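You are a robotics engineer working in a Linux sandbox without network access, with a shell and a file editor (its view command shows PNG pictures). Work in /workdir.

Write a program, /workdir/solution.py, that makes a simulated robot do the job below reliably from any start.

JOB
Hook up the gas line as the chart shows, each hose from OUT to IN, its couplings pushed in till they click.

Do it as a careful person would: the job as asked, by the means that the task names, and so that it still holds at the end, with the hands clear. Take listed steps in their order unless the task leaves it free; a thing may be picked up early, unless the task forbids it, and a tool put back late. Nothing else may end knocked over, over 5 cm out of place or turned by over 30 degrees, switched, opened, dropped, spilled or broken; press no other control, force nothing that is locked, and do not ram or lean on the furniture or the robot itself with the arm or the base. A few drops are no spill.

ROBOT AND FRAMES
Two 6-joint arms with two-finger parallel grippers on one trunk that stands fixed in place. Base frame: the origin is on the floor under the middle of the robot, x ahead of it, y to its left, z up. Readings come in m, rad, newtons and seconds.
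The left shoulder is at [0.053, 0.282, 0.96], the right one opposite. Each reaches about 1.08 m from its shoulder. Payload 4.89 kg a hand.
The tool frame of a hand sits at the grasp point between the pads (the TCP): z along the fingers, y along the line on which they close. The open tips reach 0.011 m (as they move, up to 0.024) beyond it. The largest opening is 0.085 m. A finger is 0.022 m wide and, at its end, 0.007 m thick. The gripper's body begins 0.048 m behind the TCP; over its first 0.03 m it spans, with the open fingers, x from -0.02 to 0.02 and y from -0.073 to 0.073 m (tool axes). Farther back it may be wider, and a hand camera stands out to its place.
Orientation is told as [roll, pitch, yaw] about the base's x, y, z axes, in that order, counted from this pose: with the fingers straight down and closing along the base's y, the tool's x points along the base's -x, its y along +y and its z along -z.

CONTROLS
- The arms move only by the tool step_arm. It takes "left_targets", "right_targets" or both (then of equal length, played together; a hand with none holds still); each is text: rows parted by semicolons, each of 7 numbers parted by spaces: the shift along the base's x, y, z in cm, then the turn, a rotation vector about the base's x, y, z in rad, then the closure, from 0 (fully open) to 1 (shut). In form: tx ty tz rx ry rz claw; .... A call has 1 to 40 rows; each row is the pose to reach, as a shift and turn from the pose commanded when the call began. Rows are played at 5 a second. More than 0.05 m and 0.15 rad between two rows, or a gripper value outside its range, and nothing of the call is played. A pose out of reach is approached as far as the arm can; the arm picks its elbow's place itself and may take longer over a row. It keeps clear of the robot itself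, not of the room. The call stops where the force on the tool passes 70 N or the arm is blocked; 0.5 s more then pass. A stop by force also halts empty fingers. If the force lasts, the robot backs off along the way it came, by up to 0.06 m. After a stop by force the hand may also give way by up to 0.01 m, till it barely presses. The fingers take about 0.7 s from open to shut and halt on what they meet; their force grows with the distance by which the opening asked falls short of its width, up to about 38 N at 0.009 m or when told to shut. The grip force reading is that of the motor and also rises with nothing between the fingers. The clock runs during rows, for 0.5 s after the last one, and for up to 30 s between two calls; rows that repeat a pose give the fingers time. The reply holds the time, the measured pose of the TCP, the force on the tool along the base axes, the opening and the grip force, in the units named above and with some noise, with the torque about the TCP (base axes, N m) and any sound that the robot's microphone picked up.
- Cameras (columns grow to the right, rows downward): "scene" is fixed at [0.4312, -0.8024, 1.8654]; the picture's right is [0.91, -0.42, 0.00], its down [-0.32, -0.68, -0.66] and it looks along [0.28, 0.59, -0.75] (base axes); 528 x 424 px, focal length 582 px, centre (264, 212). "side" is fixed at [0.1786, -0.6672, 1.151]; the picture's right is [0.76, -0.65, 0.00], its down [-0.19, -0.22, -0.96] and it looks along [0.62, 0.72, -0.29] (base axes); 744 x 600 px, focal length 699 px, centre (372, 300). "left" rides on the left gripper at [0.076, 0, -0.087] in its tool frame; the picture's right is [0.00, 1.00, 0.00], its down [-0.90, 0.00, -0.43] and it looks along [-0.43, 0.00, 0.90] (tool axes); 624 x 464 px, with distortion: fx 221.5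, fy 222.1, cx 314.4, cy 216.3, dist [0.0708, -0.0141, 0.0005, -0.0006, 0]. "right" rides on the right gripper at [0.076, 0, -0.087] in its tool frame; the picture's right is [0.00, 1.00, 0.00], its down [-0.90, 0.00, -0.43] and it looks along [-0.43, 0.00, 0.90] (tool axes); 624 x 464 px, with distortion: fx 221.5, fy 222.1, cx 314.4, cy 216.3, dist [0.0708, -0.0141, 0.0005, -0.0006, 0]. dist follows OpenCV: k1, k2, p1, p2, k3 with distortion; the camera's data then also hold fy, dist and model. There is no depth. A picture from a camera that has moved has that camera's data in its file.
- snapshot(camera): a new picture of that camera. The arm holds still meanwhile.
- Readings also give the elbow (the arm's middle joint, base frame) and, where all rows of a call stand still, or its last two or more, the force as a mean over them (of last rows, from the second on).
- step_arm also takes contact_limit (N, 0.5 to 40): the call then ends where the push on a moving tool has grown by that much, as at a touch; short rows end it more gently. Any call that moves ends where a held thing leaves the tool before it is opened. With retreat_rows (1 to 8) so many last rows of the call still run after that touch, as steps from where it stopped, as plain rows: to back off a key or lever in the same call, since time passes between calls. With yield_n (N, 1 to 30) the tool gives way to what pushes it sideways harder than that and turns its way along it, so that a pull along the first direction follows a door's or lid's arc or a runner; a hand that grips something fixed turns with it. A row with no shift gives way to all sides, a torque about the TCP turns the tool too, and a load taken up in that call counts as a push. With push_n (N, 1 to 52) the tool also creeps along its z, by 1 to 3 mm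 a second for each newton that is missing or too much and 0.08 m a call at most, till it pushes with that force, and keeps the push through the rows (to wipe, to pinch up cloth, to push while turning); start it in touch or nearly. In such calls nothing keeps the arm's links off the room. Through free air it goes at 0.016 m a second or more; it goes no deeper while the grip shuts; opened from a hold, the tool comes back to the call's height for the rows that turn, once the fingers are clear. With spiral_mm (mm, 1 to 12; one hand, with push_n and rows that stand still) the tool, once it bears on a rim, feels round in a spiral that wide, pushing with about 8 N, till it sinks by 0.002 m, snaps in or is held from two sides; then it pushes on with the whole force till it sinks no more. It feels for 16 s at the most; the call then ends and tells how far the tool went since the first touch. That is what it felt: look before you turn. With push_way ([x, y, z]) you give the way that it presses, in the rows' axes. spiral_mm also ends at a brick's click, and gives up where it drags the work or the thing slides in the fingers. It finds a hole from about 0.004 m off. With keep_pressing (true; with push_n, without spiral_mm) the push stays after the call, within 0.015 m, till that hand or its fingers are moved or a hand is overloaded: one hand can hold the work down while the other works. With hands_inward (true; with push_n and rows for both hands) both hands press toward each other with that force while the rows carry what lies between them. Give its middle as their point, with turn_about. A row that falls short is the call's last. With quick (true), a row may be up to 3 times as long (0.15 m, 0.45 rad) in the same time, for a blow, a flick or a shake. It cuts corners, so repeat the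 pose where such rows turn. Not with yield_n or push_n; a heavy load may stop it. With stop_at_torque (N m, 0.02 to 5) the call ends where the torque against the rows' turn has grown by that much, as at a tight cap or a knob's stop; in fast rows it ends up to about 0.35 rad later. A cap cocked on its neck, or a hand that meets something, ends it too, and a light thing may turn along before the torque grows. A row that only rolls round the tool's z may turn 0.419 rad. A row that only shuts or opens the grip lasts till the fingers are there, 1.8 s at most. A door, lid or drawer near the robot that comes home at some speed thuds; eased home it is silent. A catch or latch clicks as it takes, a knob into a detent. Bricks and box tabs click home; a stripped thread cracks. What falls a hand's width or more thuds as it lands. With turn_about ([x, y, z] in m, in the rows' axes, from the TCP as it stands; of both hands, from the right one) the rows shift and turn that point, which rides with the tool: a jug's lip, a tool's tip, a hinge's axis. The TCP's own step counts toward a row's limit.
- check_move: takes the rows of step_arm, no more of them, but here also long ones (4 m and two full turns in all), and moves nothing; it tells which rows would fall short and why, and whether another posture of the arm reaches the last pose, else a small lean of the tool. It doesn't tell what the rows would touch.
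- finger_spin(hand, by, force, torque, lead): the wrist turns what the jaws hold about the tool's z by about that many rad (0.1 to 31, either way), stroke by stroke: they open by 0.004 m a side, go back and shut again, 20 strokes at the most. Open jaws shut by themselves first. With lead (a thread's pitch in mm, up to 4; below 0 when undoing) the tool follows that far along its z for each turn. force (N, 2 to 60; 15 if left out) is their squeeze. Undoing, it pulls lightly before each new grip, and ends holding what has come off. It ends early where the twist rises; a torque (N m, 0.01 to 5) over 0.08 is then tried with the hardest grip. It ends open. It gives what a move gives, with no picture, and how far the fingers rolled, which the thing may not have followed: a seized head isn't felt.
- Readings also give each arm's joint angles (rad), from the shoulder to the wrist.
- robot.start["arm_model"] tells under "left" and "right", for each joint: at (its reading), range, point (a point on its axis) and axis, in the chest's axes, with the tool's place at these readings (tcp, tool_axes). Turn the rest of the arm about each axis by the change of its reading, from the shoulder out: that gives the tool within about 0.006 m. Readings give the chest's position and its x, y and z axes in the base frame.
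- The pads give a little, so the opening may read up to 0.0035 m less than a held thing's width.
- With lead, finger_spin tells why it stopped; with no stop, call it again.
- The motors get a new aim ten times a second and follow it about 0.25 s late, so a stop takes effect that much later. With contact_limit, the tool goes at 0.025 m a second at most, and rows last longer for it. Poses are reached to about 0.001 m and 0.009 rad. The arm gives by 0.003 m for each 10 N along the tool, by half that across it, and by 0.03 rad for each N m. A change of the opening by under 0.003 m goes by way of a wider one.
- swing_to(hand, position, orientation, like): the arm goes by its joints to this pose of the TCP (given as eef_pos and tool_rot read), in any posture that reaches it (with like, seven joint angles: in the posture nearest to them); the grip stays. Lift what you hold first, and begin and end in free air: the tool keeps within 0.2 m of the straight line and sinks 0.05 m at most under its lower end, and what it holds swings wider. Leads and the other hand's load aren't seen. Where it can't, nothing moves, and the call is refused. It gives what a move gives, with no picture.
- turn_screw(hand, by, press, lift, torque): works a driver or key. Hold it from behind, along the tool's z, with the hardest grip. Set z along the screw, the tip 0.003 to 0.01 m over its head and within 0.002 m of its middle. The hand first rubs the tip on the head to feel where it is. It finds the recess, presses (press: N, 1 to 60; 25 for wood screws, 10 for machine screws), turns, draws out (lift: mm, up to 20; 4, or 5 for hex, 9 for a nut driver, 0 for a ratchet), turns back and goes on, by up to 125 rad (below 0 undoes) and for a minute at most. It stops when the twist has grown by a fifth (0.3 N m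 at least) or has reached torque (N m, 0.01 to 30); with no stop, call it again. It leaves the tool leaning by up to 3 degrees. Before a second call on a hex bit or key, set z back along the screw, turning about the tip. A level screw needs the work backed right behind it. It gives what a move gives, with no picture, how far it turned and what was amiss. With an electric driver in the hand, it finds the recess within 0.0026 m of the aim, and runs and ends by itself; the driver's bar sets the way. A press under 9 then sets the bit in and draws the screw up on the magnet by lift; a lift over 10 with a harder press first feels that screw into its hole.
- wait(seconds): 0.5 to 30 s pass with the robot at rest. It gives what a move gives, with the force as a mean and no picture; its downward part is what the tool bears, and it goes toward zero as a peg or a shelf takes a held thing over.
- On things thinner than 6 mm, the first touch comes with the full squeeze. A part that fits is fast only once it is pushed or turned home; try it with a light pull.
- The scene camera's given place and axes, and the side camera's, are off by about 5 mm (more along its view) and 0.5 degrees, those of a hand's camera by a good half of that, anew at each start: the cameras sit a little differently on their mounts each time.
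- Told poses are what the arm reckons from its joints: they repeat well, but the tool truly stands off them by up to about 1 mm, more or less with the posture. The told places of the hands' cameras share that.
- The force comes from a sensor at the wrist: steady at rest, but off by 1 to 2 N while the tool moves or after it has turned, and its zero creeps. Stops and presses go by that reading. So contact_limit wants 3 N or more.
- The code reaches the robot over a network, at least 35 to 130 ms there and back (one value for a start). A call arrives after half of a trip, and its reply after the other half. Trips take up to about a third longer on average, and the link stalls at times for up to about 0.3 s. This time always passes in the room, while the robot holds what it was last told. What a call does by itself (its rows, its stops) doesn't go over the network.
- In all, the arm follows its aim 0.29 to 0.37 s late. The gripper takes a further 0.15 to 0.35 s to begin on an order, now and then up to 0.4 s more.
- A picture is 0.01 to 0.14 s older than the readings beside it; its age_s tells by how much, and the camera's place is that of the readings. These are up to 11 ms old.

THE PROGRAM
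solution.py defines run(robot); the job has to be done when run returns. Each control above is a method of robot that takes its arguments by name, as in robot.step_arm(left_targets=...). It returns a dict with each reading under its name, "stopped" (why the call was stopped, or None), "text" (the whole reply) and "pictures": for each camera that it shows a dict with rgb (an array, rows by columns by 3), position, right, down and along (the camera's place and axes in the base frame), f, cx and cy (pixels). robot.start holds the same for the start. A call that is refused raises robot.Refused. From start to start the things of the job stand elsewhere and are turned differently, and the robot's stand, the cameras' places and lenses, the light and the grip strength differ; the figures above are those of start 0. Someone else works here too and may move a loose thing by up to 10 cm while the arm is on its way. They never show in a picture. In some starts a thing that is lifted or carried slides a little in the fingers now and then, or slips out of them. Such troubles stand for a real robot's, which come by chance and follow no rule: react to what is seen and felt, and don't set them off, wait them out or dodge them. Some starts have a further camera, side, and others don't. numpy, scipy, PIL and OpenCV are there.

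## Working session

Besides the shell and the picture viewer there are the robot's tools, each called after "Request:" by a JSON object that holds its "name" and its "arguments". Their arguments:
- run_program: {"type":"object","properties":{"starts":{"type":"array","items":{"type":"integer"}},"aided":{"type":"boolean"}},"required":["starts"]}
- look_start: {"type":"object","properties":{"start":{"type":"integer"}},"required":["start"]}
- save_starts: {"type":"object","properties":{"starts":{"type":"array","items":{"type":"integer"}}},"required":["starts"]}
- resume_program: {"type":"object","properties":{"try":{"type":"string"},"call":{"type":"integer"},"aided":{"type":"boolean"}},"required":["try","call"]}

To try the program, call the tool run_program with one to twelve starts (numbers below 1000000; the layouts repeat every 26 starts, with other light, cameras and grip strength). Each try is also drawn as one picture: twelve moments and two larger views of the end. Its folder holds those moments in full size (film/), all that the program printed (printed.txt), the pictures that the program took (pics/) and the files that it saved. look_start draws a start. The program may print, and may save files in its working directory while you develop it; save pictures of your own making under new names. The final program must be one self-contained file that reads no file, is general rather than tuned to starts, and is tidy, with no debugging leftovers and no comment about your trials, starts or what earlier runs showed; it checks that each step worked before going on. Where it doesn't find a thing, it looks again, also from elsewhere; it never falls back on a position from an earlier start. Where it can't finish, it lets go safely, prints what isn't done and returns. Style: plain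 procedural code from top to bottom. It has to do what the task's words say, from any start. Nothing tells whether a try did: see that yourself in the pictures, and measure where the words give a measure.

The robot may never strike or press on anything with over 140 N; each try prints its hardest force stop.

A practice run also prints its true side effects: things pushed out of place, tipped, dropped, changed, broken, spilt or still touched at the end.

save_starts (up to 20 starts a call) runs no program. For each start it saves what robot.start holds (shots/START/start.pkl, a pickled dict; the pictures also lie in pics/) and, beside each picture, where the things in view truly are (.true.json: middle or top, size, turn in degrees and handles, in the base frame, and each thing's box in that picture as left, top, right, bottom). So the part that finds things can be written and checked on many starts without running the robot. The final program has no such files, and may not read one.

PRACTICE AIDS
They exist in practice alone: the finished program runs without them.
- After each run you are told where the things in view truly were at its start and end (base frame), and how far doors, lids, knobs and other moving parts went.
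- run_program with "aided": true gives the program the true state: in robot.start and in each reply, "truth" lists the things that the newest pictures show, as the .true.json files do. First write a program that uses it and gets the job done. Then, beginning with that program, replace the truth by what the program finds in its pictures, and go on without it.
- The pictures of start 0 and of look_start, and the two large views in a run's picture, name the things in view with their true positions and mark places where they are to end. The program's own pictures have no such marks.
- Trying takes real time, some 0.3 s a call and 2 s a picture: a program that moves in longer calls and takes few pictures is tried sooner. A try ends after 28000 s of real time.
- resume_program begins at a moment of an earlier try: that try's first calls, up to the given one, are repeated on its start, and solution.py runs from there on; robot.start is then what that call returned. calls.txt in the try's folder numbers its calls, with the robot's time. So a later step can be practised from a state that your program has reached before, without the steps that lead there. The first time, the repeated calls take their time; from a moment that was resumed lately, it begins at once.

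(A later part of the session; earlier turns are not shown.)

```bash
cd /workdir && ls && cat mk.sh && wc -l src/* && cat src/10_head.py src/60_plan.py
```

```text
__pycache__
dev
mk.sh
old
pics
runs
shots
solution.py
src
start0
v
#!/bin/bash
cd /workdir
if [ "$1" = final ]; then cat src/*.py > solution.py; else cat src/*.py dev/debug.py > solution.py; fi
python3 -m py_compile solution.py && wc -l solution.py
   87 src/10_head.py
   97 src/20_cam.py
  160 src/30_ports.py
  252 src/40_hoses.py
  218 src/50_arms.py
  289 src/60_plan.py
  200 src/70_act.py
 1303 total
"""Hook up the gas line: read the chart, then plug each hose into the OUT and IN ports that it shows.

Lengths are in metres. Once the ports are found, all places are in the rig's frame: from the bench under the
middle of the row of ports, x into the units, y to the left, z up. A hand's pose is (x, y, z, yaw, lean).
A coupling is told by its tail (where the tube enters it) and its axis (toward the nose).
"""
import itertools
import re

import cv2
import numpy as np
from scipy.optimize import least_squares
from scipy.spatial.transform import Rotation

HANDS = ("left", "right")
SIDE = {"left": 1.0, "right": -1.0}
INWARD, UP = np.array([1.0, 0.0, 0.0]), np.array([0.0, 0.0, 1.0])

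# Hose and coupling; places on a coupling are counted from its tail.
TUBE_LENGTH, TUBE_RADIUS, BEND_RADIUS = 0.40, 0.003, 0.048
SLEEVE_FROM, SLEEVE_TO, NOSE_TIP, SLEEVE_RADIUS = 0.008, 0.038, 0.052, 0.008
GRIP_AT = 0.020

# Units, their ports and the bench.
RING_RADIUS, BORE_RADIUS, PORT_HEIGHT = 0.012, 0.004, 0.042
UNIT_WIDTH, UNIT_DEPTH, UNIT_HEIGHT, VESSEL_TOP = 0.088, 0.10, 0.071, 0.20
BENCH_FRONT = -0.30

# Half of the part of a hand camera's picture in which its fingers show, in pixels from the centre.
FINGER_ZONE = np.array([(0, 135), (55, 135), (55, 21), (135, 21), (185, 75), (330, 100), (330, 260), (0, 260)])

# Tracing: cell size of the search volume, what a cell counts that no view shows, and the step along the tube.
CELL, UNSEEN, TRACE_STEP = np.array([0.002, 0.002, 0.004]), 0.3, 0.01

# The score of a clearly seen coupling, the worst cost accepted for a hose, and by how much it must beat any other.
CLEAR_SCORE, WORST_TRACE, SURE_MARGIN = 0.55, 45.0, 6.0

# The gripper: tool axes at zero yaw and lean, its fingers, its widest opening and the lean it works with.
DOWN = np.diag([-1.0, 1.0, -1.0])
FINGERTIP, FINGER_WIDTH, FINGER_THICKNESS = 0.0235, 0.022, 0.008
OPENING, LEAN = 0.085, 0.3

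# For a sleeve and for a tube: how far the fingers open round it, and how much deeper they reach where it is raised.
GAPS, DEEPER = {SLEEVE_RADIUS: 0.028, TUBE_RADIUS: 0.019}, {SLEEVE_RADIUS: 0.003, TUBE_RADIUS: 0.008}

# Boxes round the nearly shut hand, in tool axes: middle x, half x, half y, z from, z to.
HAND_BOXES = [(0, 0.011, 0.026, -0.015, 0.023), (0, 0.018, 0.034, -0.025, -0.015), (0, 0.02, 0.056, -0.05, -0.025),
              (0, 0.02, 0.07, -0.10, -0.05), (0, 0.04, 0.044, -0.18, -0.07), (0.085, 0.025, 0.025, -0.125, -0.075),
              (0, 0.06, 0.06, -0.30, -0.18)]
HAND_POINTS = np.array([point for x, dx, dy, z0, z1 in HAND_BOXES for point in itertools.product(
    np.linspace(x - dx, x + dx, 3), np.linspace(-dy, dy, 9), np.linspace(z0, z1, 3))])

# Heights of the hand over the bench: for the close look, carrying a hose, travelling empty, hoisting a hose so that
# its other end trails, and lifting it clear of the bench.
HOVER, CARRY, TRAVEL, HOIST, CLEAR = 0.10, 0.10, 0.23, 0.355, 0.53

# A hoisted hose is drawn along the row for a stretch, and lowered when the hand is some lead short of the port.
HOIST_X, HOIST_STRETCH, HOIST_LEADS = -0.11, 0.19, (0.02, 0.06, 0.10)

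# Its other end then lies so far behind and beside the place from which it was lowered.
HANGS_BEHIND, HANGS_BESIDE = 0.07, 0.09

# How near and far a loose end lies at rest beside its hose's plugged end.
TRAILING = (0.08, 0.215)

# How far from its port a nose starts, how far a held coupling hangs low, and how far it may shift in the fingers.
STANDOFF, SAG, MOST_SLIDE = 0.010, 0.0005, 0.004

# The forces that find the bore, that may be used to make a coupling click, and that then seat it on its stop.
FEELING_FORCE, PUSHING_FORCE, SEATING_FORCE = 8, 25, 18

# How far beyond home the hand aims, since it gives; how far out a coupling looks that has crept or come unlatched.
OVERPUSH, CREPT, UNLATCHED = 0.005, 0.0028, 0.0045

# Where hoses are carried past the ports, what an extra move of a hose counts in planning, and when to give up.
LANE, SHIFT_TROUBLE, MOST_ROUNDS = -0.06, 3.0, 30

# Poses of the left hand, mirrored for the right one. The first is in the base frame, the others in the rig's;
# the y of a close view is counted from the port that it looks at.
FRONT_VIEW = np.array([0.63, 0.16, 1.03, 0.0, 1.08])
PORT_VIEWS = np.array([[-0.11, 0.21, 0.135, -0.4, 0.6], [-0.09, 0.165, 0.125, 0.45, 0.35],
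                       [-0.10, 0.16, 0.24, 0.0, -0.1]])
BENCH_VIEWS = np.array([[-0.04, 0.16, 0.28, 0.0, -0.15], [-0.08, 0.45, 0.245, 1.57, -0.1]])
CLOSE_VIEWS = np.array([[-0.08, 0.0, TRAVEL, 0.0, 0.1], [-0.05, 0.03, TRAVEL, 0.0, -0.05]])
VIEW_SHIFTS = np.array([[0, 0, 0, 0, 0], [-0.06, 0.05, 0.02, 0, 0], [0.02, 0.09, -0.02, -0.2, 0],
                        [-0.10, 0.01, 0.06, 0.2, 0]])


# ---------------------------------------------------------------- planning

def grasp_pose(point, yaw, radius):
    """The pose that holds a sleeve or tube lying at this point, with the fingertips just over the bench."""
    lean = LEAN if radius == SLEEVE_RADIUS else 0.0
    depth = FINGERTIP + (FINGER_WIDTH / 2 * np.sin(lean) + 0.001 - radius) / np.cos(lean)
    return np.r_[point - depth * tool_axes(yaw, lean)[:, 2], yaw, lean]


def clearance(rig, pose):
    """How far the hand at this pose keeps from the units, the chart and the seated couplings."""
    boxes = rig["solids"] + [((-SLEEVE_TO, y - SLEEVE_RADIUS, 0), (0, y + SLEEVE_RADIUS, z + SLEEVE_RADIUS))
                             for _, y, z in rig["ports"][sorted(rig["latched"])]]
    low, high = np.array(boxes, float).transpose(1, 0, 2)
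    points = (pose[:3] + HAND_POINTS @ tool_axes(*pose[3:]).T)[:, None]
    return np.linalg.norm(np.maximum(np.maximum(low - points, points - high), 0), axis=2).min()


def beads(hose):
    """Points along a hose, couplings included, as rows of x, y, z, radius and length from its first tail."""
    path = hose["path"]
    lengths = np.arange(2 * len(path) - 1) * TRACE_STEP / 2
    tube = np.transpose([np.interp(lengths, lengths[::2], values) for values in path.T])
    parts = [np.c_[tube, np.full(len(tube), TUBE_RADIUS), lengths]]
    along = np.linspace(SLEEVE_FROM + 0.004, NOSE_TIP - 0.008, 6)
    for end, lengths in zip(hose["ends"], (-along, TUBE_LENGTH + along)):
        parts.append(np.c_[end["tail"] + np.outer(along, end["axis"]), np.full(6, SLEEVE_RADIUS), lengths])
    return np.vstack(parts)


def surroundings(hoses, hose, length, own_from=0.06):
    """The beads of the other hoses, and of this one beyond some length from a place on it."""
    own = beads(hose)
    return np.vstack([own[np.abs(own[:, 4] - length) > own_from]] + [beads(h) for h in hoses if h is not hose])


def room(point, yaw, radius, others):
    """How far other beads keep from the fingers that take hold here, and from the coupling if it is one."""
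    others = others[others[:, 2] + others[:, 3] > point[2] - radius - DEEPER[radius]]
    along, across = [(others[:, :2] - point[:2]) @ heading(way)[:2] for way in (yaw, yaw + np.pi / 2)]
    sleeve = radius == SLEEVE_RADIUS
    boxes = [(along + sleeve * np.tan(LEAN) * (others[:, 2] - point[2] + radius), FINGER_WIDTH / 2,
              GAPS[radius] / 2 + FINGER_THICKNESS)]
    if sleeve:
        boxes.append((along + GRIP_AT - NOSE_TIP / 2, NOSE_TIP / 2, radius))
    gaps = [np.maximum(np.abs(ahead) - length, np.abs(across) - width) for ahead, length, width in boxes]
    return np.min(gaps - others[:, 3], initial=1.0)


def length_at(hose, end):
    return -GRIP_AT if end is hose["ends"][0] else TUBE_LENGTH + GRIP_AT


def loop_of(rig, port):
    """The beads of the hose between this port and its partner, as it will roughly lie."""
    start, end = seated(rig, port)["tail"], seated(rig, partner_of(rig, port))["tail"]
    share = np.linspace(0, 1, 80)
    depth = 0.58 * np.sqrt(max(TUBE_LENGTH ** 2 - (end[1] - start[1]) ** 2, 0.01))
    return np.c_[start[0] - 3 * depth * share * (1 - share), start[1] + (end[1] - start[1]) * share ** 2 * (3 - 2 * share),
                 np.zeros(80), np.full(80, TUBE_RADIUS)]


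def list_steps(rig, hoses):
    """The pluggings that could come next, as (hose, end, port).

    Loose hoses go to the open links in their order from left to right, each the way round that it is bent.
    """
    side = rig["ports"][:, 1]

    def misfit(match):
        return sum((h["path"][:, 1].mean() - side[list(link)].mean()) ** 2 - is_sure(h) for h, link in match)

    steps = [(hose, end, partner_of(rig, other["port"])) for hose in hoses
             for end, other in itertools.permutations(hose["ends"]) if end["port"] is None and other["port"] is not None]
    loose = sorted((hose for hose in hoses if len(loose_ends(hose)) == 2), key=lambda hose: hose["path"][:, 1].mean())
    unused = sorted((link for link in rig["links"] if not set(link) & rig["latched"]), key=lambda link: side[list(link)].mean())
    size = min(len(loose), len(unused))
    matches = [list(zip(some, links)) for some in itertools.combinations(loose, size)
               for links in itertools.combinations(unused, size)]
    for hose, link in min(matches, key=misfit):
        turning = np.sum(wrap(np.diff(bearing(np.diff(hose["path"], axis=0)))))
        ports = sorted(link, key=lambda port: -side[port] * np.sign(turning))
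        steps += [(hose, end, port) for end, port in zip(hose["ends"], ports)]
    return steps


def toward_partner(rig, port):
    return np.sign(rig["ports"][partner_of(rig, port), 1] - rig["ports"][port, 1])


def best_hoist(rig, hoses, hose, port):
    """How crowded it is where a hoisted hose's other end will lie, and the stretch (y from, y to) that is best for it."""
    y, toward = rig["ports"][port, 1], toward_partner(rig, port)
    others = surroundings(hoses, hose, 0.0, np.inf)
    places = []
    for lead in HOIST_LEADS:
        spots = np.array([(HOIST_X - HANGS_BEHIND + dx, y + toward * (lead + HANGS_BESIDE)) for dx in (-0.02, 0.0, 0.02)])
        gaps = np.min(np.linalg.norm(others[:, None, :2] - spots, axis=2), 0, initial=1.0)
        places.append((3 * np.clip(1.4 - gaps / 0.05, 0, 1).mean() + lead, (y + toward * (lead + HOIST_STRETCH), y + toward * lead)))
    return min(places)


def trouble(rig, hoses, hose, end, port):
    """How much a plugging would hinder the later ones; a hose that is begun comes before all others."""
    cost = 0.7 * rig["setbacks"].count(port) + 10 * (not is_sure(hose))
    if partner_of(rig, port) in rig["latched"]:
        return cost - 8
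    loop = loop_of(rig, port)
    for other in (h for h in hoses if h is not hose and loose_ends(h)):
        points = beads(other)[:, :2]
        cost += 3 * np.all((points > loop[:, :2].min(0) - 0.015) & (points < loop[:, :2].max(0) + [1, 0.015]), 1).mean()
        buried = [np.clip(1.3 - room(grip_point(e), bearing(e["axis"]), SLEEVE_RADIUS, loop) / 0.015, 0, 1)
                  for e in loose_ends(other) if clearance(rig, pose_at(handle_at(other, e))) > 0.005]
        cost += 2 * min(buried, default=0.0) + sum(buried)
    astray = toward_partner(rig, port) * (rig["ports"][port, 1] - hose["path"][:, 1].mean())
    return cost + 8 * max(astray, 0) + best_hoist(rig, hoses, hose, port)[0]


def way_to_grasp(grasp):
    return [changed(grasp, z=TRAVEL), changed(grasp, z=HOVER + max(grasp[2] - 0.03, 0)), grasp]


def way_between(start, goal, height, lane):
    """Up, out to a lane in front of the units, along it and down on the goal."""
    out = min(start[0], lane, -0.13 if abs(start[3]) > 1.6 else lane)
    return [changed(start, z=height), changed(start, x=out, z=height), changed(goal, x=min(goal[0], lane), z=height),
            changed(goal, z=height), goal]


def port_pose(rig, port, grasp, handle, standoff):
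    """The pose that holds a coupling level, its nose this far from the port, given the pose it was grasped with."""
    lean = grasp[4] - np.arcsin(handle["end"]["axis"][2])
    held = (handle["point"] - grasp[:3]) @ tool_axes(*grasp[3:])
    place = rig["ports"][port] - (NOSE_TIP - GRIP_AT + standoff) * INWARD + SAG * UP
    return np.r_[place - tool_axes(0.0, lean) @ held, 0.0, lean]


def way_to_port(grasp, handle, goal, hoist):
    """From a grasp to a pose at a port, first out of any port that the nose is in.

    With a hoist (top, y from, y to), the hose is lifted and drawn along that stretch. That frees it of the others and
    lays its other end on top.
    """
    nose = handle["point"] + (NOSE_TIP - GRIP_AT) * handle["end"]["axis"]
    start = changed(grasp, x=grasp[0] - (nose[0] + 0.008) * (0 < nose[0] < 0.02 and nose[2] > 0.03))
    if hoist is None:
        return [start] + way_between(start, goal, CARRY, LANE)
    top, y_from, y_to = hoist
    return [start, changed(start, z=CARRY), changed(start, x=HOIST_X, z=top),
            *[changed(goal, x=HOIST_X, y=y, z=z) for y, z in ((y_from, top), (y_from, HOIST), (y_to, HOIST))],
            changed(goal, x=HOIST_X, z=CARRY), changed(goal, z=CARRY), goal]


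def handle_at(hose, end):
    """A place to take hold: its point, the hand's yaw, its radius, its length along the hose, and its coupling."""
    return {"point": grip_point(end), "yaw": bearing(end["axis"]), "radius": SLEEVE_RADIUS,
            "length": length_at(hose, end), "end": end}


def pose_at(handle):
    return grasp_pose(handle["point"], handle["yaw"], handle["radius"])


def room_at(hoses, hose, handle):
    return room(handle["point"], handle["yaw"], handle["radius"], surroundings(hoses, hose, handle["length"]))


def is_free(rig, hoses, hose, handle):
    """Whether the fingers can take hold here; each round without a plan lets them come closer to other hoses."""
    return (handle["point"][0] > BENCH_FRONT and room_at(hoses, hose, handle) > -0.004 * rig["idle"]
            and clearance(rig, pose_at(handle)) > 0.005)


def crossings(hose, other):
    """At how many places two tubes lie across each other."""
    near = np.linalg.norm(hose["path"][:, None, :2] - other["path"][:, :2], axis=2).min(1) < 0.0075
    return np.count_nonzero(np.diff(np.r_[0, near]) > 0)


def list_hoists(rig, hoses, hose, port):
    """The ways to hoist a hose for this plugging, best first. One that may be linked with another is lifted clear."""
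    if partner_of(rig, port) in rig["latched"]:
        return [None]
    linked = any(crossings(hose, other) > 1 for other in hoses if other is not hose)
    return [(top, *best_hoist(rig, hoses, hose, port)[1]) for top in ([CLEAR, HOIST] if linked else [HOIST])]


def plan_plugging(rig, hoses, hose, end, port):
    """A hand that can take this coupling cleanly and bring it to the port, its handle, and its hoist; or None."""
    handle = handle_at(hose, end)
    if not is_sure(hose) or not is_free(rig, hoses, hose, handle):
        return None
    hands = hands_for(handle["point"][1] + rig["ports"][port, 1])
    yaws = [yaw for yaw in (handle["yaw"], handle["yaw"] - np.sign(handle["yaw"]) * 2 * np.pi) if abs(yaw) < 3.9]
    for hoist, hand, yaw in itertools.product(list_hoists(rig, hoses, hose, port), hands, yaws):
        grasp = pose_at(dict(handle, yaw=yaw))
        home = port_pose(rig, port, grasp, handle, -0.025)
        way = way_to_grasp(grasp) + way_to_port(grasp, handle, home, hoist) + [changed(home, z=TRAVEL)]
        if in_reach(rig, hand, way):
            return {"hand": hand, "handle": dict(handle, yaw=yaw), "port": port, "hoist": hoist}
    return None


def list_handles(rig, hoses, hose, end):
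    """The free places on a hose, low ones near this end first, each with the yaw nearer to zero."""
    handles = [handle_at(hose, e) for e in hose["ends"] if e["port"] is None and e["score"] > 0.5]
    fixed = [length_at(hose, e) for e in hose["ends"] if e["port"] is not None]
    path = hose["path"]
    for k in range(2, len(path) - 2):
        way = unit(path[k + 2] - path[k - 2])
        if hose["shown"][k] and abs(way[2]) < 0.35 and all(abs(k * TRACE_STEP - length) > 0.15 for length in fixed):
            handles.append({"point": changed(path[k], z=TUBE_RADIUS) if path[k, 2] < 0.012 else path[k],
                            "yaw": bearing(way), "radius": TUBE_RADIUS, "length": k * TRACE_STEP, "end": None})
    handles = [dict(handle, yaw=wrap(2 * handle["yaw"]) / 2) for handle in handles]
    return sorted((handle for handle in handles if is_free(rig, hoses, hose, handle)),
                  key=lambda handle: abs(handle["length"] - length_at(hose, end)) + 2 * handle["point"][2])


def list_spots(rig, hoses, hose, end, port, handle):
    """Poses at which to lay the handle down so that the end comes free, best first."""
    wanted = handle_at(hose, end)
    wanted["point"][0] = max(wanted["point"][0], BENCH_FRONT - 0.10)
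    apart = abs(handle["length"] - wanted["length"])
    fixed = next((e for e in hose["ends"] if e["port"] is not None), None)
    others = surroundings(hoses, hose, wanted["length"], TUBE_LENGTH - 0.15 if fixed else 1.0)
    pull = 6.0 * is_free(rig, hoses, hose, wanted)
    turns = {0.0} | {np.clip(-wanted["yaw"], -most, most) for most in (0.8, 1.6) if apart < 0.08}
    spots = []
    for dx, dy, turn in itertools.product(np.arange(-9, 9) * 0.025, np.arange(-8, 9) * 0.025, turns):
        laid = dict(handle, point=changed(handle["point"], z=handle["radius"]) + [dx, dy, 0], yaw=handle["yaw"] + turn)
        point = laid["point"] + Rotation.from_euler("z", turn).apply(wanted["point"] - handle["point"])
        point[2] = SLEEVE_RADIUS
        yaw, shift = wanted["yaw"] + turn, np.hypot(dx, dy)
        if shift < 0.03 + 0.1 * apart or min(point[0], laid["point"][0]) < BENCH_FRONT + 0.04:
            continue
        cost = 2 * shift + 0.3 * abs(yaw) + pull * np.linalg.norm(point - rig["ports"][port] + 0.12 * INWARD)
        cost += 5 * max(point[0] - LANE, 0)
        if fixed:
            if np.linalg.norm(laid["point"] - fixed["tail"]) > 0.7 * abs(handle["length"] - length_at(hose, fixed)):
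                continue
            beside = (point[1] - fixed["tail"][1]) * toward_partner(rig, fixed["port"])
            cost += 30 * abs(abs(beside) - np.clip(abs(beside), *TRAILING)) + 3 * (beside < 0)
        if clearance(rig, pose_at(laid)) < 0.01:
            continue
        cost += 3 * np.clip(1 - room(point, yaw, SLEEVE_RADIUS, others) / 0.02, 0, 1.5)
        cost += 4 * max(1 - clearance(rig, grasp_pose(point, yaw, SLEEVE_RADIUS)) / (0.03 + 0.15 * apart), 0)
        cost += 0.5 * (room(laid["point"], laid["yaw"], laid["radius"], others) < 0)
        spots.append((cost, pose_at(laid)))
    return [pose for _, pose in sorted(spots, key=lambda spot: spot[0])]


def plan_shift(rig, hoses, hose, end, port):
    """A hand, a handle and a way that lay this end where it can be taken; or None."""
    handles = list_handles(rig, hoses, hose, end)
    skipped = 3 * rig["setbacks"].count(port) % max(len(handles), 1)
    for handle in (handles[skipped:] + handles[:skipped])[::4][:5]:
        grasp = pose_at(handle)
        hands = [hand for hand in hands_for(grasp[1]) if in_reach(rig, hand, way_to_grasp(grasp))]
        if not hands:
            continue
        drawn = grasp + np.r_[0.005 * UP, 0, 0]
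        if room_at(hoses, hose, handle_at(hose, end)) < 0:
            way = heading(handle["yaw"])
            back = drawn + np.r_[0.04 * way * np.sign(way @ (handle["point"] - grip_point(end))), 0, 0]
            drawn = back if clearance(rig, back) > 0.005 else drawn
        for spot, hand in itertools.product(list_spots(rig, hoses, hose, end, port, handle)[:24:3], hands):
            way = [drawn] + way_between(drawn, spot, CARRY - 0.015, LANE - 0.01)
            if in_reach(rig, hand, way_to_grasp(grasp) + way):
                return {"hand": hand, "handle": handle, "port": port, "way": way}
    return None


def choose(rig, hoses):
    """The plan for the best thing to do next: a plugging, or a shift (with a way) that makes one possible.

    Each shift that didn't help makes the next one dearer, so that a hose which is in the way gets its turn.
    """
    options = []
    for hose, end, port in list_steps(rig, hoses):
        cost = trouble(rig, hoses, hose, end, port)
        options.append((cost, plan_plugging, hose, end, port))
        options.append((cost + SHIFT_TROUBLE * (1 + rig["setbacks"].count(port)), plan_shift, hose, end, port))
    for _, planner, hose, end, port in sorted(options, key=lambda option: option[0]):
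        plan = planner(rig, hoses, hose, end, port)
        if plan:
            return plan
    return None
```

```bash
cd /workdir && cat src/70_act.py
```

```text
# ---------------------------------------------------------------- handling

def look_closer(rig, hand, handle):
    """The handle as the hand sees it from just above, or None if it is no longer there."""
    view, point, end = look(rig, hand), handle["point"], handle["end"]
    if end is None:
        across = heading(handle["yaw"] + np.pi / 2)
        amber = sample(view, view["amber"], grid(point, across, heading(handle["yaw"]), 0.008, 0.006, 0.001)).mean(0)
        if amber.max() < 0.6:
            return None
        return dict(handle, point=point + across * np.average(np.linspace(-0.008, 0.008, 17), weights=amber ** 2))
    if point[2] < 2 * SLEEVE_RADIUS:  # it rests on the bench: flat, or on an edge of its sleeve
        rise = 0.0 if -0.07 < end["axis"][2] < 0.14 else end["axis"][2]
        height = SLEEVE_RADIUS + max((GRIP_AT - SLEEVE_TO) * rise, (GRIP_AT - SLEEVE_FROM) * rise)
        axis = heading(bearing(end["axis"]), rise)
        end = dict(end, axis=axis, tail=changed(point, z=height) - GRIP_AT * axis)
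    fit = fit_coupling(rig, [view], end, [0.004, 0.004, 0, 0.1, 0])
    if fit["score"] < 0.3 or np.linalg.norm(grip_point(fit) - point) > 0.012:
        return None
    return dict(handle, point=grip_point(fit), yaw=handle["yaw"] + wrap(bearing(fit["axis"]) - bearing(end["axis"])), end=fit)


def holds(rig, hand, handle):
    return abs(rig["reading"][hand + "_width"] + 0.0005 - 2 * handle["radius"]) < 0.003


def set_down(rig, hand, pose, gap):
    """Go down on a pose, feeling for anything in the way; says whether nothing was."""
    here = measured(rig, hand)[0]
    if here[2] > pose[2] + 0.04:
        move(rig, {hand: [changed(pose, z=here[2]), changed(pose, z=pose[2] + 0.035)]}, gap, step=0.03)
    if move(rig, {hand: [pose]}, gap, step=0.005, contact_limit=8):
        return True
    here = measured(rig, hand)[0]
    move(rig, {hand: [changed(here, z=here[2] + 0.002)]}, gap)
    return False


def take(rig, hand, planned):
    """Look at a handle again and grasp it; gives it as it was found and the hand's pose on it, or None."""
    gap, (high, hover, _) = GAPS[planned["radius"]], way_to_grasp(pose_at(planned))
    handle = None
    for way in ([high, hover], [changed(hover, x=hover[0] - 0.04, z=hover[2] + 0.03)]):
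        if handle is None and move(rig, {hand: way}, gap):
            handle = look_closer(rig, hand, planned)
    if handle is None or clearance(rig, pose_at(handle)) < 0.002:
        return None
    low = changed(handle["point"], z=max(handle["point"][2] - DEEPER[handle["radius"]], handle["radius"]))
    set_down(rig, hand, pose_at(dict(handle, point=low)), gap)
    if measured(rig, hand)[0][2] > pose_at(handle)[2] + 0.003:
        return None
    set_fingers(rig, hand, 0.0)
    return (handle, measured(rig, hand)[0]) if holds(rig, hand, handle) else None


def slide_since(rig, hand, first, end):
    """How far the held coupling's tail has moved in the hand's picture since the first view of it."""
    strip = grid(end["tail"] + TUBE_RADIUS * UP, unit(np.cross(UP, end["axis"])), end["axis"], 0.002, 0.012, 0.0005)
    before, now = [np.minimum(sample(first, view["amber"], strip).max(1) / 0.7, 1).sum() for view in (first, look(rig, hand))]
    return 0.0005 * abs(now - before)


def clicked(rig):
    return rig["heard"][-1:] == ["snap"]


def feel_in(rig, hand, port, held):
    """Feel gently for the port's bore; says whether the nose is in. held is the grip point in tool axes."""
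    play(rig, {hand: still(0.0, 2)}, push_n=FEELING_FORCE, push_way=rig["axes"][0].tolist(), spiral_mm=7)
    here, axes = measured(rig, hand)
    nose = (here[:3] + axes @ held)[0] + NOSE_TIP - GRIP_AT
    return clicked(rig) or nose > rig["ports"][port, 0] + 0.005


def push_home(rig, hand, port, held):
    """Level a coupling whose nose is in the bore and push it; says whether it clicked."""
    here, axes = measured(rig, hand)
    point, bore = here[:3] + axes @ held, rig["ports"][port] + SAG * UP
    lean = here[4] + np.clip((point[2] - bore[2]) / (NOSE_TIP - GRIP_AT), -0.2, 0.2)
    level = np.r_[changed(point, z=bore[2]) - tool_axes(0.0, lean) @ held, 0.0, lean]
    home = changed(level, x=level[0] + bore[0] - (SLEEVE_TO - GRIP_AT) - point[0] + OVERPUSH)
    move(rig, {hand: [level, home]}, 0.0, step=0.0015, contact_limit=PUSHING_FORCE)
    return clicked(rig)


def seat(rig, hand):
    """Press the held coupling firmly against its stop in the port, then ease off."""
    play(rig, {hand: still(0.0, 3)}, push_n=SEATING_FORCE, push_way=rig["axes"][0].tolist())
    here = measured(rig, hand)[0]
    move(rig, {hand: [changed(here, x=here[0] - 0.8 * OVERPUSH)]}, 0.0)


def lay_back(rig, hand, handle, grasp):
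    """Lay a held coupling down again where it was taken, or in front of the units if that was at a port."""
    here = measured(rig, hand)[0]
    clear = changed(here, x=min(here[0], LANE))
    spot = grasp_pose(changed(handle["point"], x=min(handle["point"][0], -0.08), z=SLEEVE_RADIUS), grasp[3], SLEEVE_RADIUS)
    move(rig, {hand: [clear]}, 0.0, step=0.004 if here[2] < CARRY else 0.025)
    if move(rig, {hand: way_between(clear, spot, CARRY, LANE)[:-1]}, 0.0, step=0.025):
        set_down(rig, hand, spot, 0.0)


def plug(rig, hand, port, handle, grasp, hoist):
    """Carry the held coupling to the port and latch it; says whether it clicked. One that has shifted isn't pushed."""
    rig["heard"] = []
    first, ready = look(rig, hand), port_pose(rig, port, grasp, handle, STANDOFF)
    held = (handle["point"] - grasp[:3]) @ tool_axes(*grasp[3:])

    def held_as_before():
        return holds(rig, hand, handle) and slide_since(rig, hand, first, handle["end"]) < MOST_SLIDE

    if not move(rig, {hand: way_to_port(grasp, handle, ready, hoist)[:-1]}, 0.0, step=0.025):
        return False
    for rise in (0.0, -0.004, 0.004):
        if not (move(rig, {hand: [changed(ready, z=ready[2] + rise)]}, 0.0, step=0.005, contact_limit=12) and held_as_before()):
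            return False
        if feel_in(rig, hand, port, held):
            return clicked(rig) or any(held_as_before() and push_home(rig, hand, port, held) for _ in range(2))
        move(rig, {hand: [changed(measured(rig, hand)[0], x=ready[0])]}, 0.0, step=0.004)
    return False


def shift_hose(rig, hand, handle, way):
    """Carry the held part of a hose along a way and lay it down at its end."""
    carried = move(rig, {hand: way[:-1]}, 0.0, step=0.02) and holds(rig, hand, handle)
    if carried:
        set_down(rig, hand, changed(way[-1], z=way[-1][2] + 0.002), 0.0)
    return carried


def withdraw(rig, hand, gap):
    """Let go and rise straight up."""
    if rig["reading"][hand + "_width"] < gap - 0.003:
        set_fingers(rig, hand, gap)
    here = measured(rig, hand)[0]
    move(rig, {hand: [changed(here, z=max(here[2], TRAVEL))]}, gap, step=0.035)


def press_again(rig, coupling):
    """Take a coupling that has crept out of its port and seat it again; the next survey tells whether that helped."""
    hand, port = hands_for(coupling["tail"][1])[0], coupling["port"]
    rig["latched"].remove(port)
    if take(rig, hand, {"point": grip_point(coupling), "yaw": 0.0, "radius": SLEEVE_RADIUS, "end": coupling}):
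        seat(rig, hand)
    rig["latched"].add(port)
    rig["pressed"].add(port)
    withdraw(rig, hand, GAPS[SLEEVE_RADIUS])


def carry_out(rig, plan):
    """Do a plugging or a shift, and leave the hand empty and clear whatever comes of it."""
    hand, port = plan["hand"], plan["port"]
    held = take(rig, hand, plan["handle"])
    if held and "way" in plan:
        shift_hose(rig, hand, held[0], plan["way"])
    elif held and plug(rig, hand, port, *held, plan["hoist"]):
        seat(rig, hand)
        rig["latched"].add(port)
    elif held and rig["reading"][hand + "_width"] > 0.003:
        lay_back(rig, hand, *held)
    withdraw(rig, hand, GAPS[plan["handle"]["radius"]])
    if port not in rig["latched"]:
        rig["setbacks"].append(port)


def hook_up(rig):
    """Survey the bench and do the best next thing, round after round, till all links are seen to be made."""
    for number in itertools.count():
        hoses, crept = survey(rig)
        if crept:
            press_again(rig, crept[0])
            continue
        if not unfinished(rig) or number >= MOST_ROUNDS:
            return
        plan = choose(rig, hoses)
        rig["idle"] = 0 if plan else rig["idle"] + 1
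        if rig["idle"] > len(VIEW_SHIFTS):
            return
        if plan:
            carry_out(rig, plan)


def run(robot):
    rig = {"robot": robot, "reading": robot.start, "heard": [],
           "links": [], "latched": set(), "pressed": set(), "setbacks": [], "idle": 0,
           "origin": np.zeros(3), "axes": np.eye(3), "mounts": {hand: np.zeros(6) for hand in HANDS}}
    try:
        if study_rig(rig):
            hook_up(rig)
    except robot.Refused as refusal:
        print("A move was refused:", refusal)
        for hand in HANDS:
            withdraw(rig, hand, GAPS[SLEEVE_RADIUS])
    if not rig["links"]:
        print("Not done: the ports or the chart could not be made out, so no hose is plugged in.")
    elif not unfinished(rig):
        print("The gas line is hooked up as the chart shows.")
    for out_port, in_port in unfinished(rig):
        print(f"Not done: the hose from port {out_port + 1} (OUT) to port {in_port + 1} (IN), counted from the left.")
```

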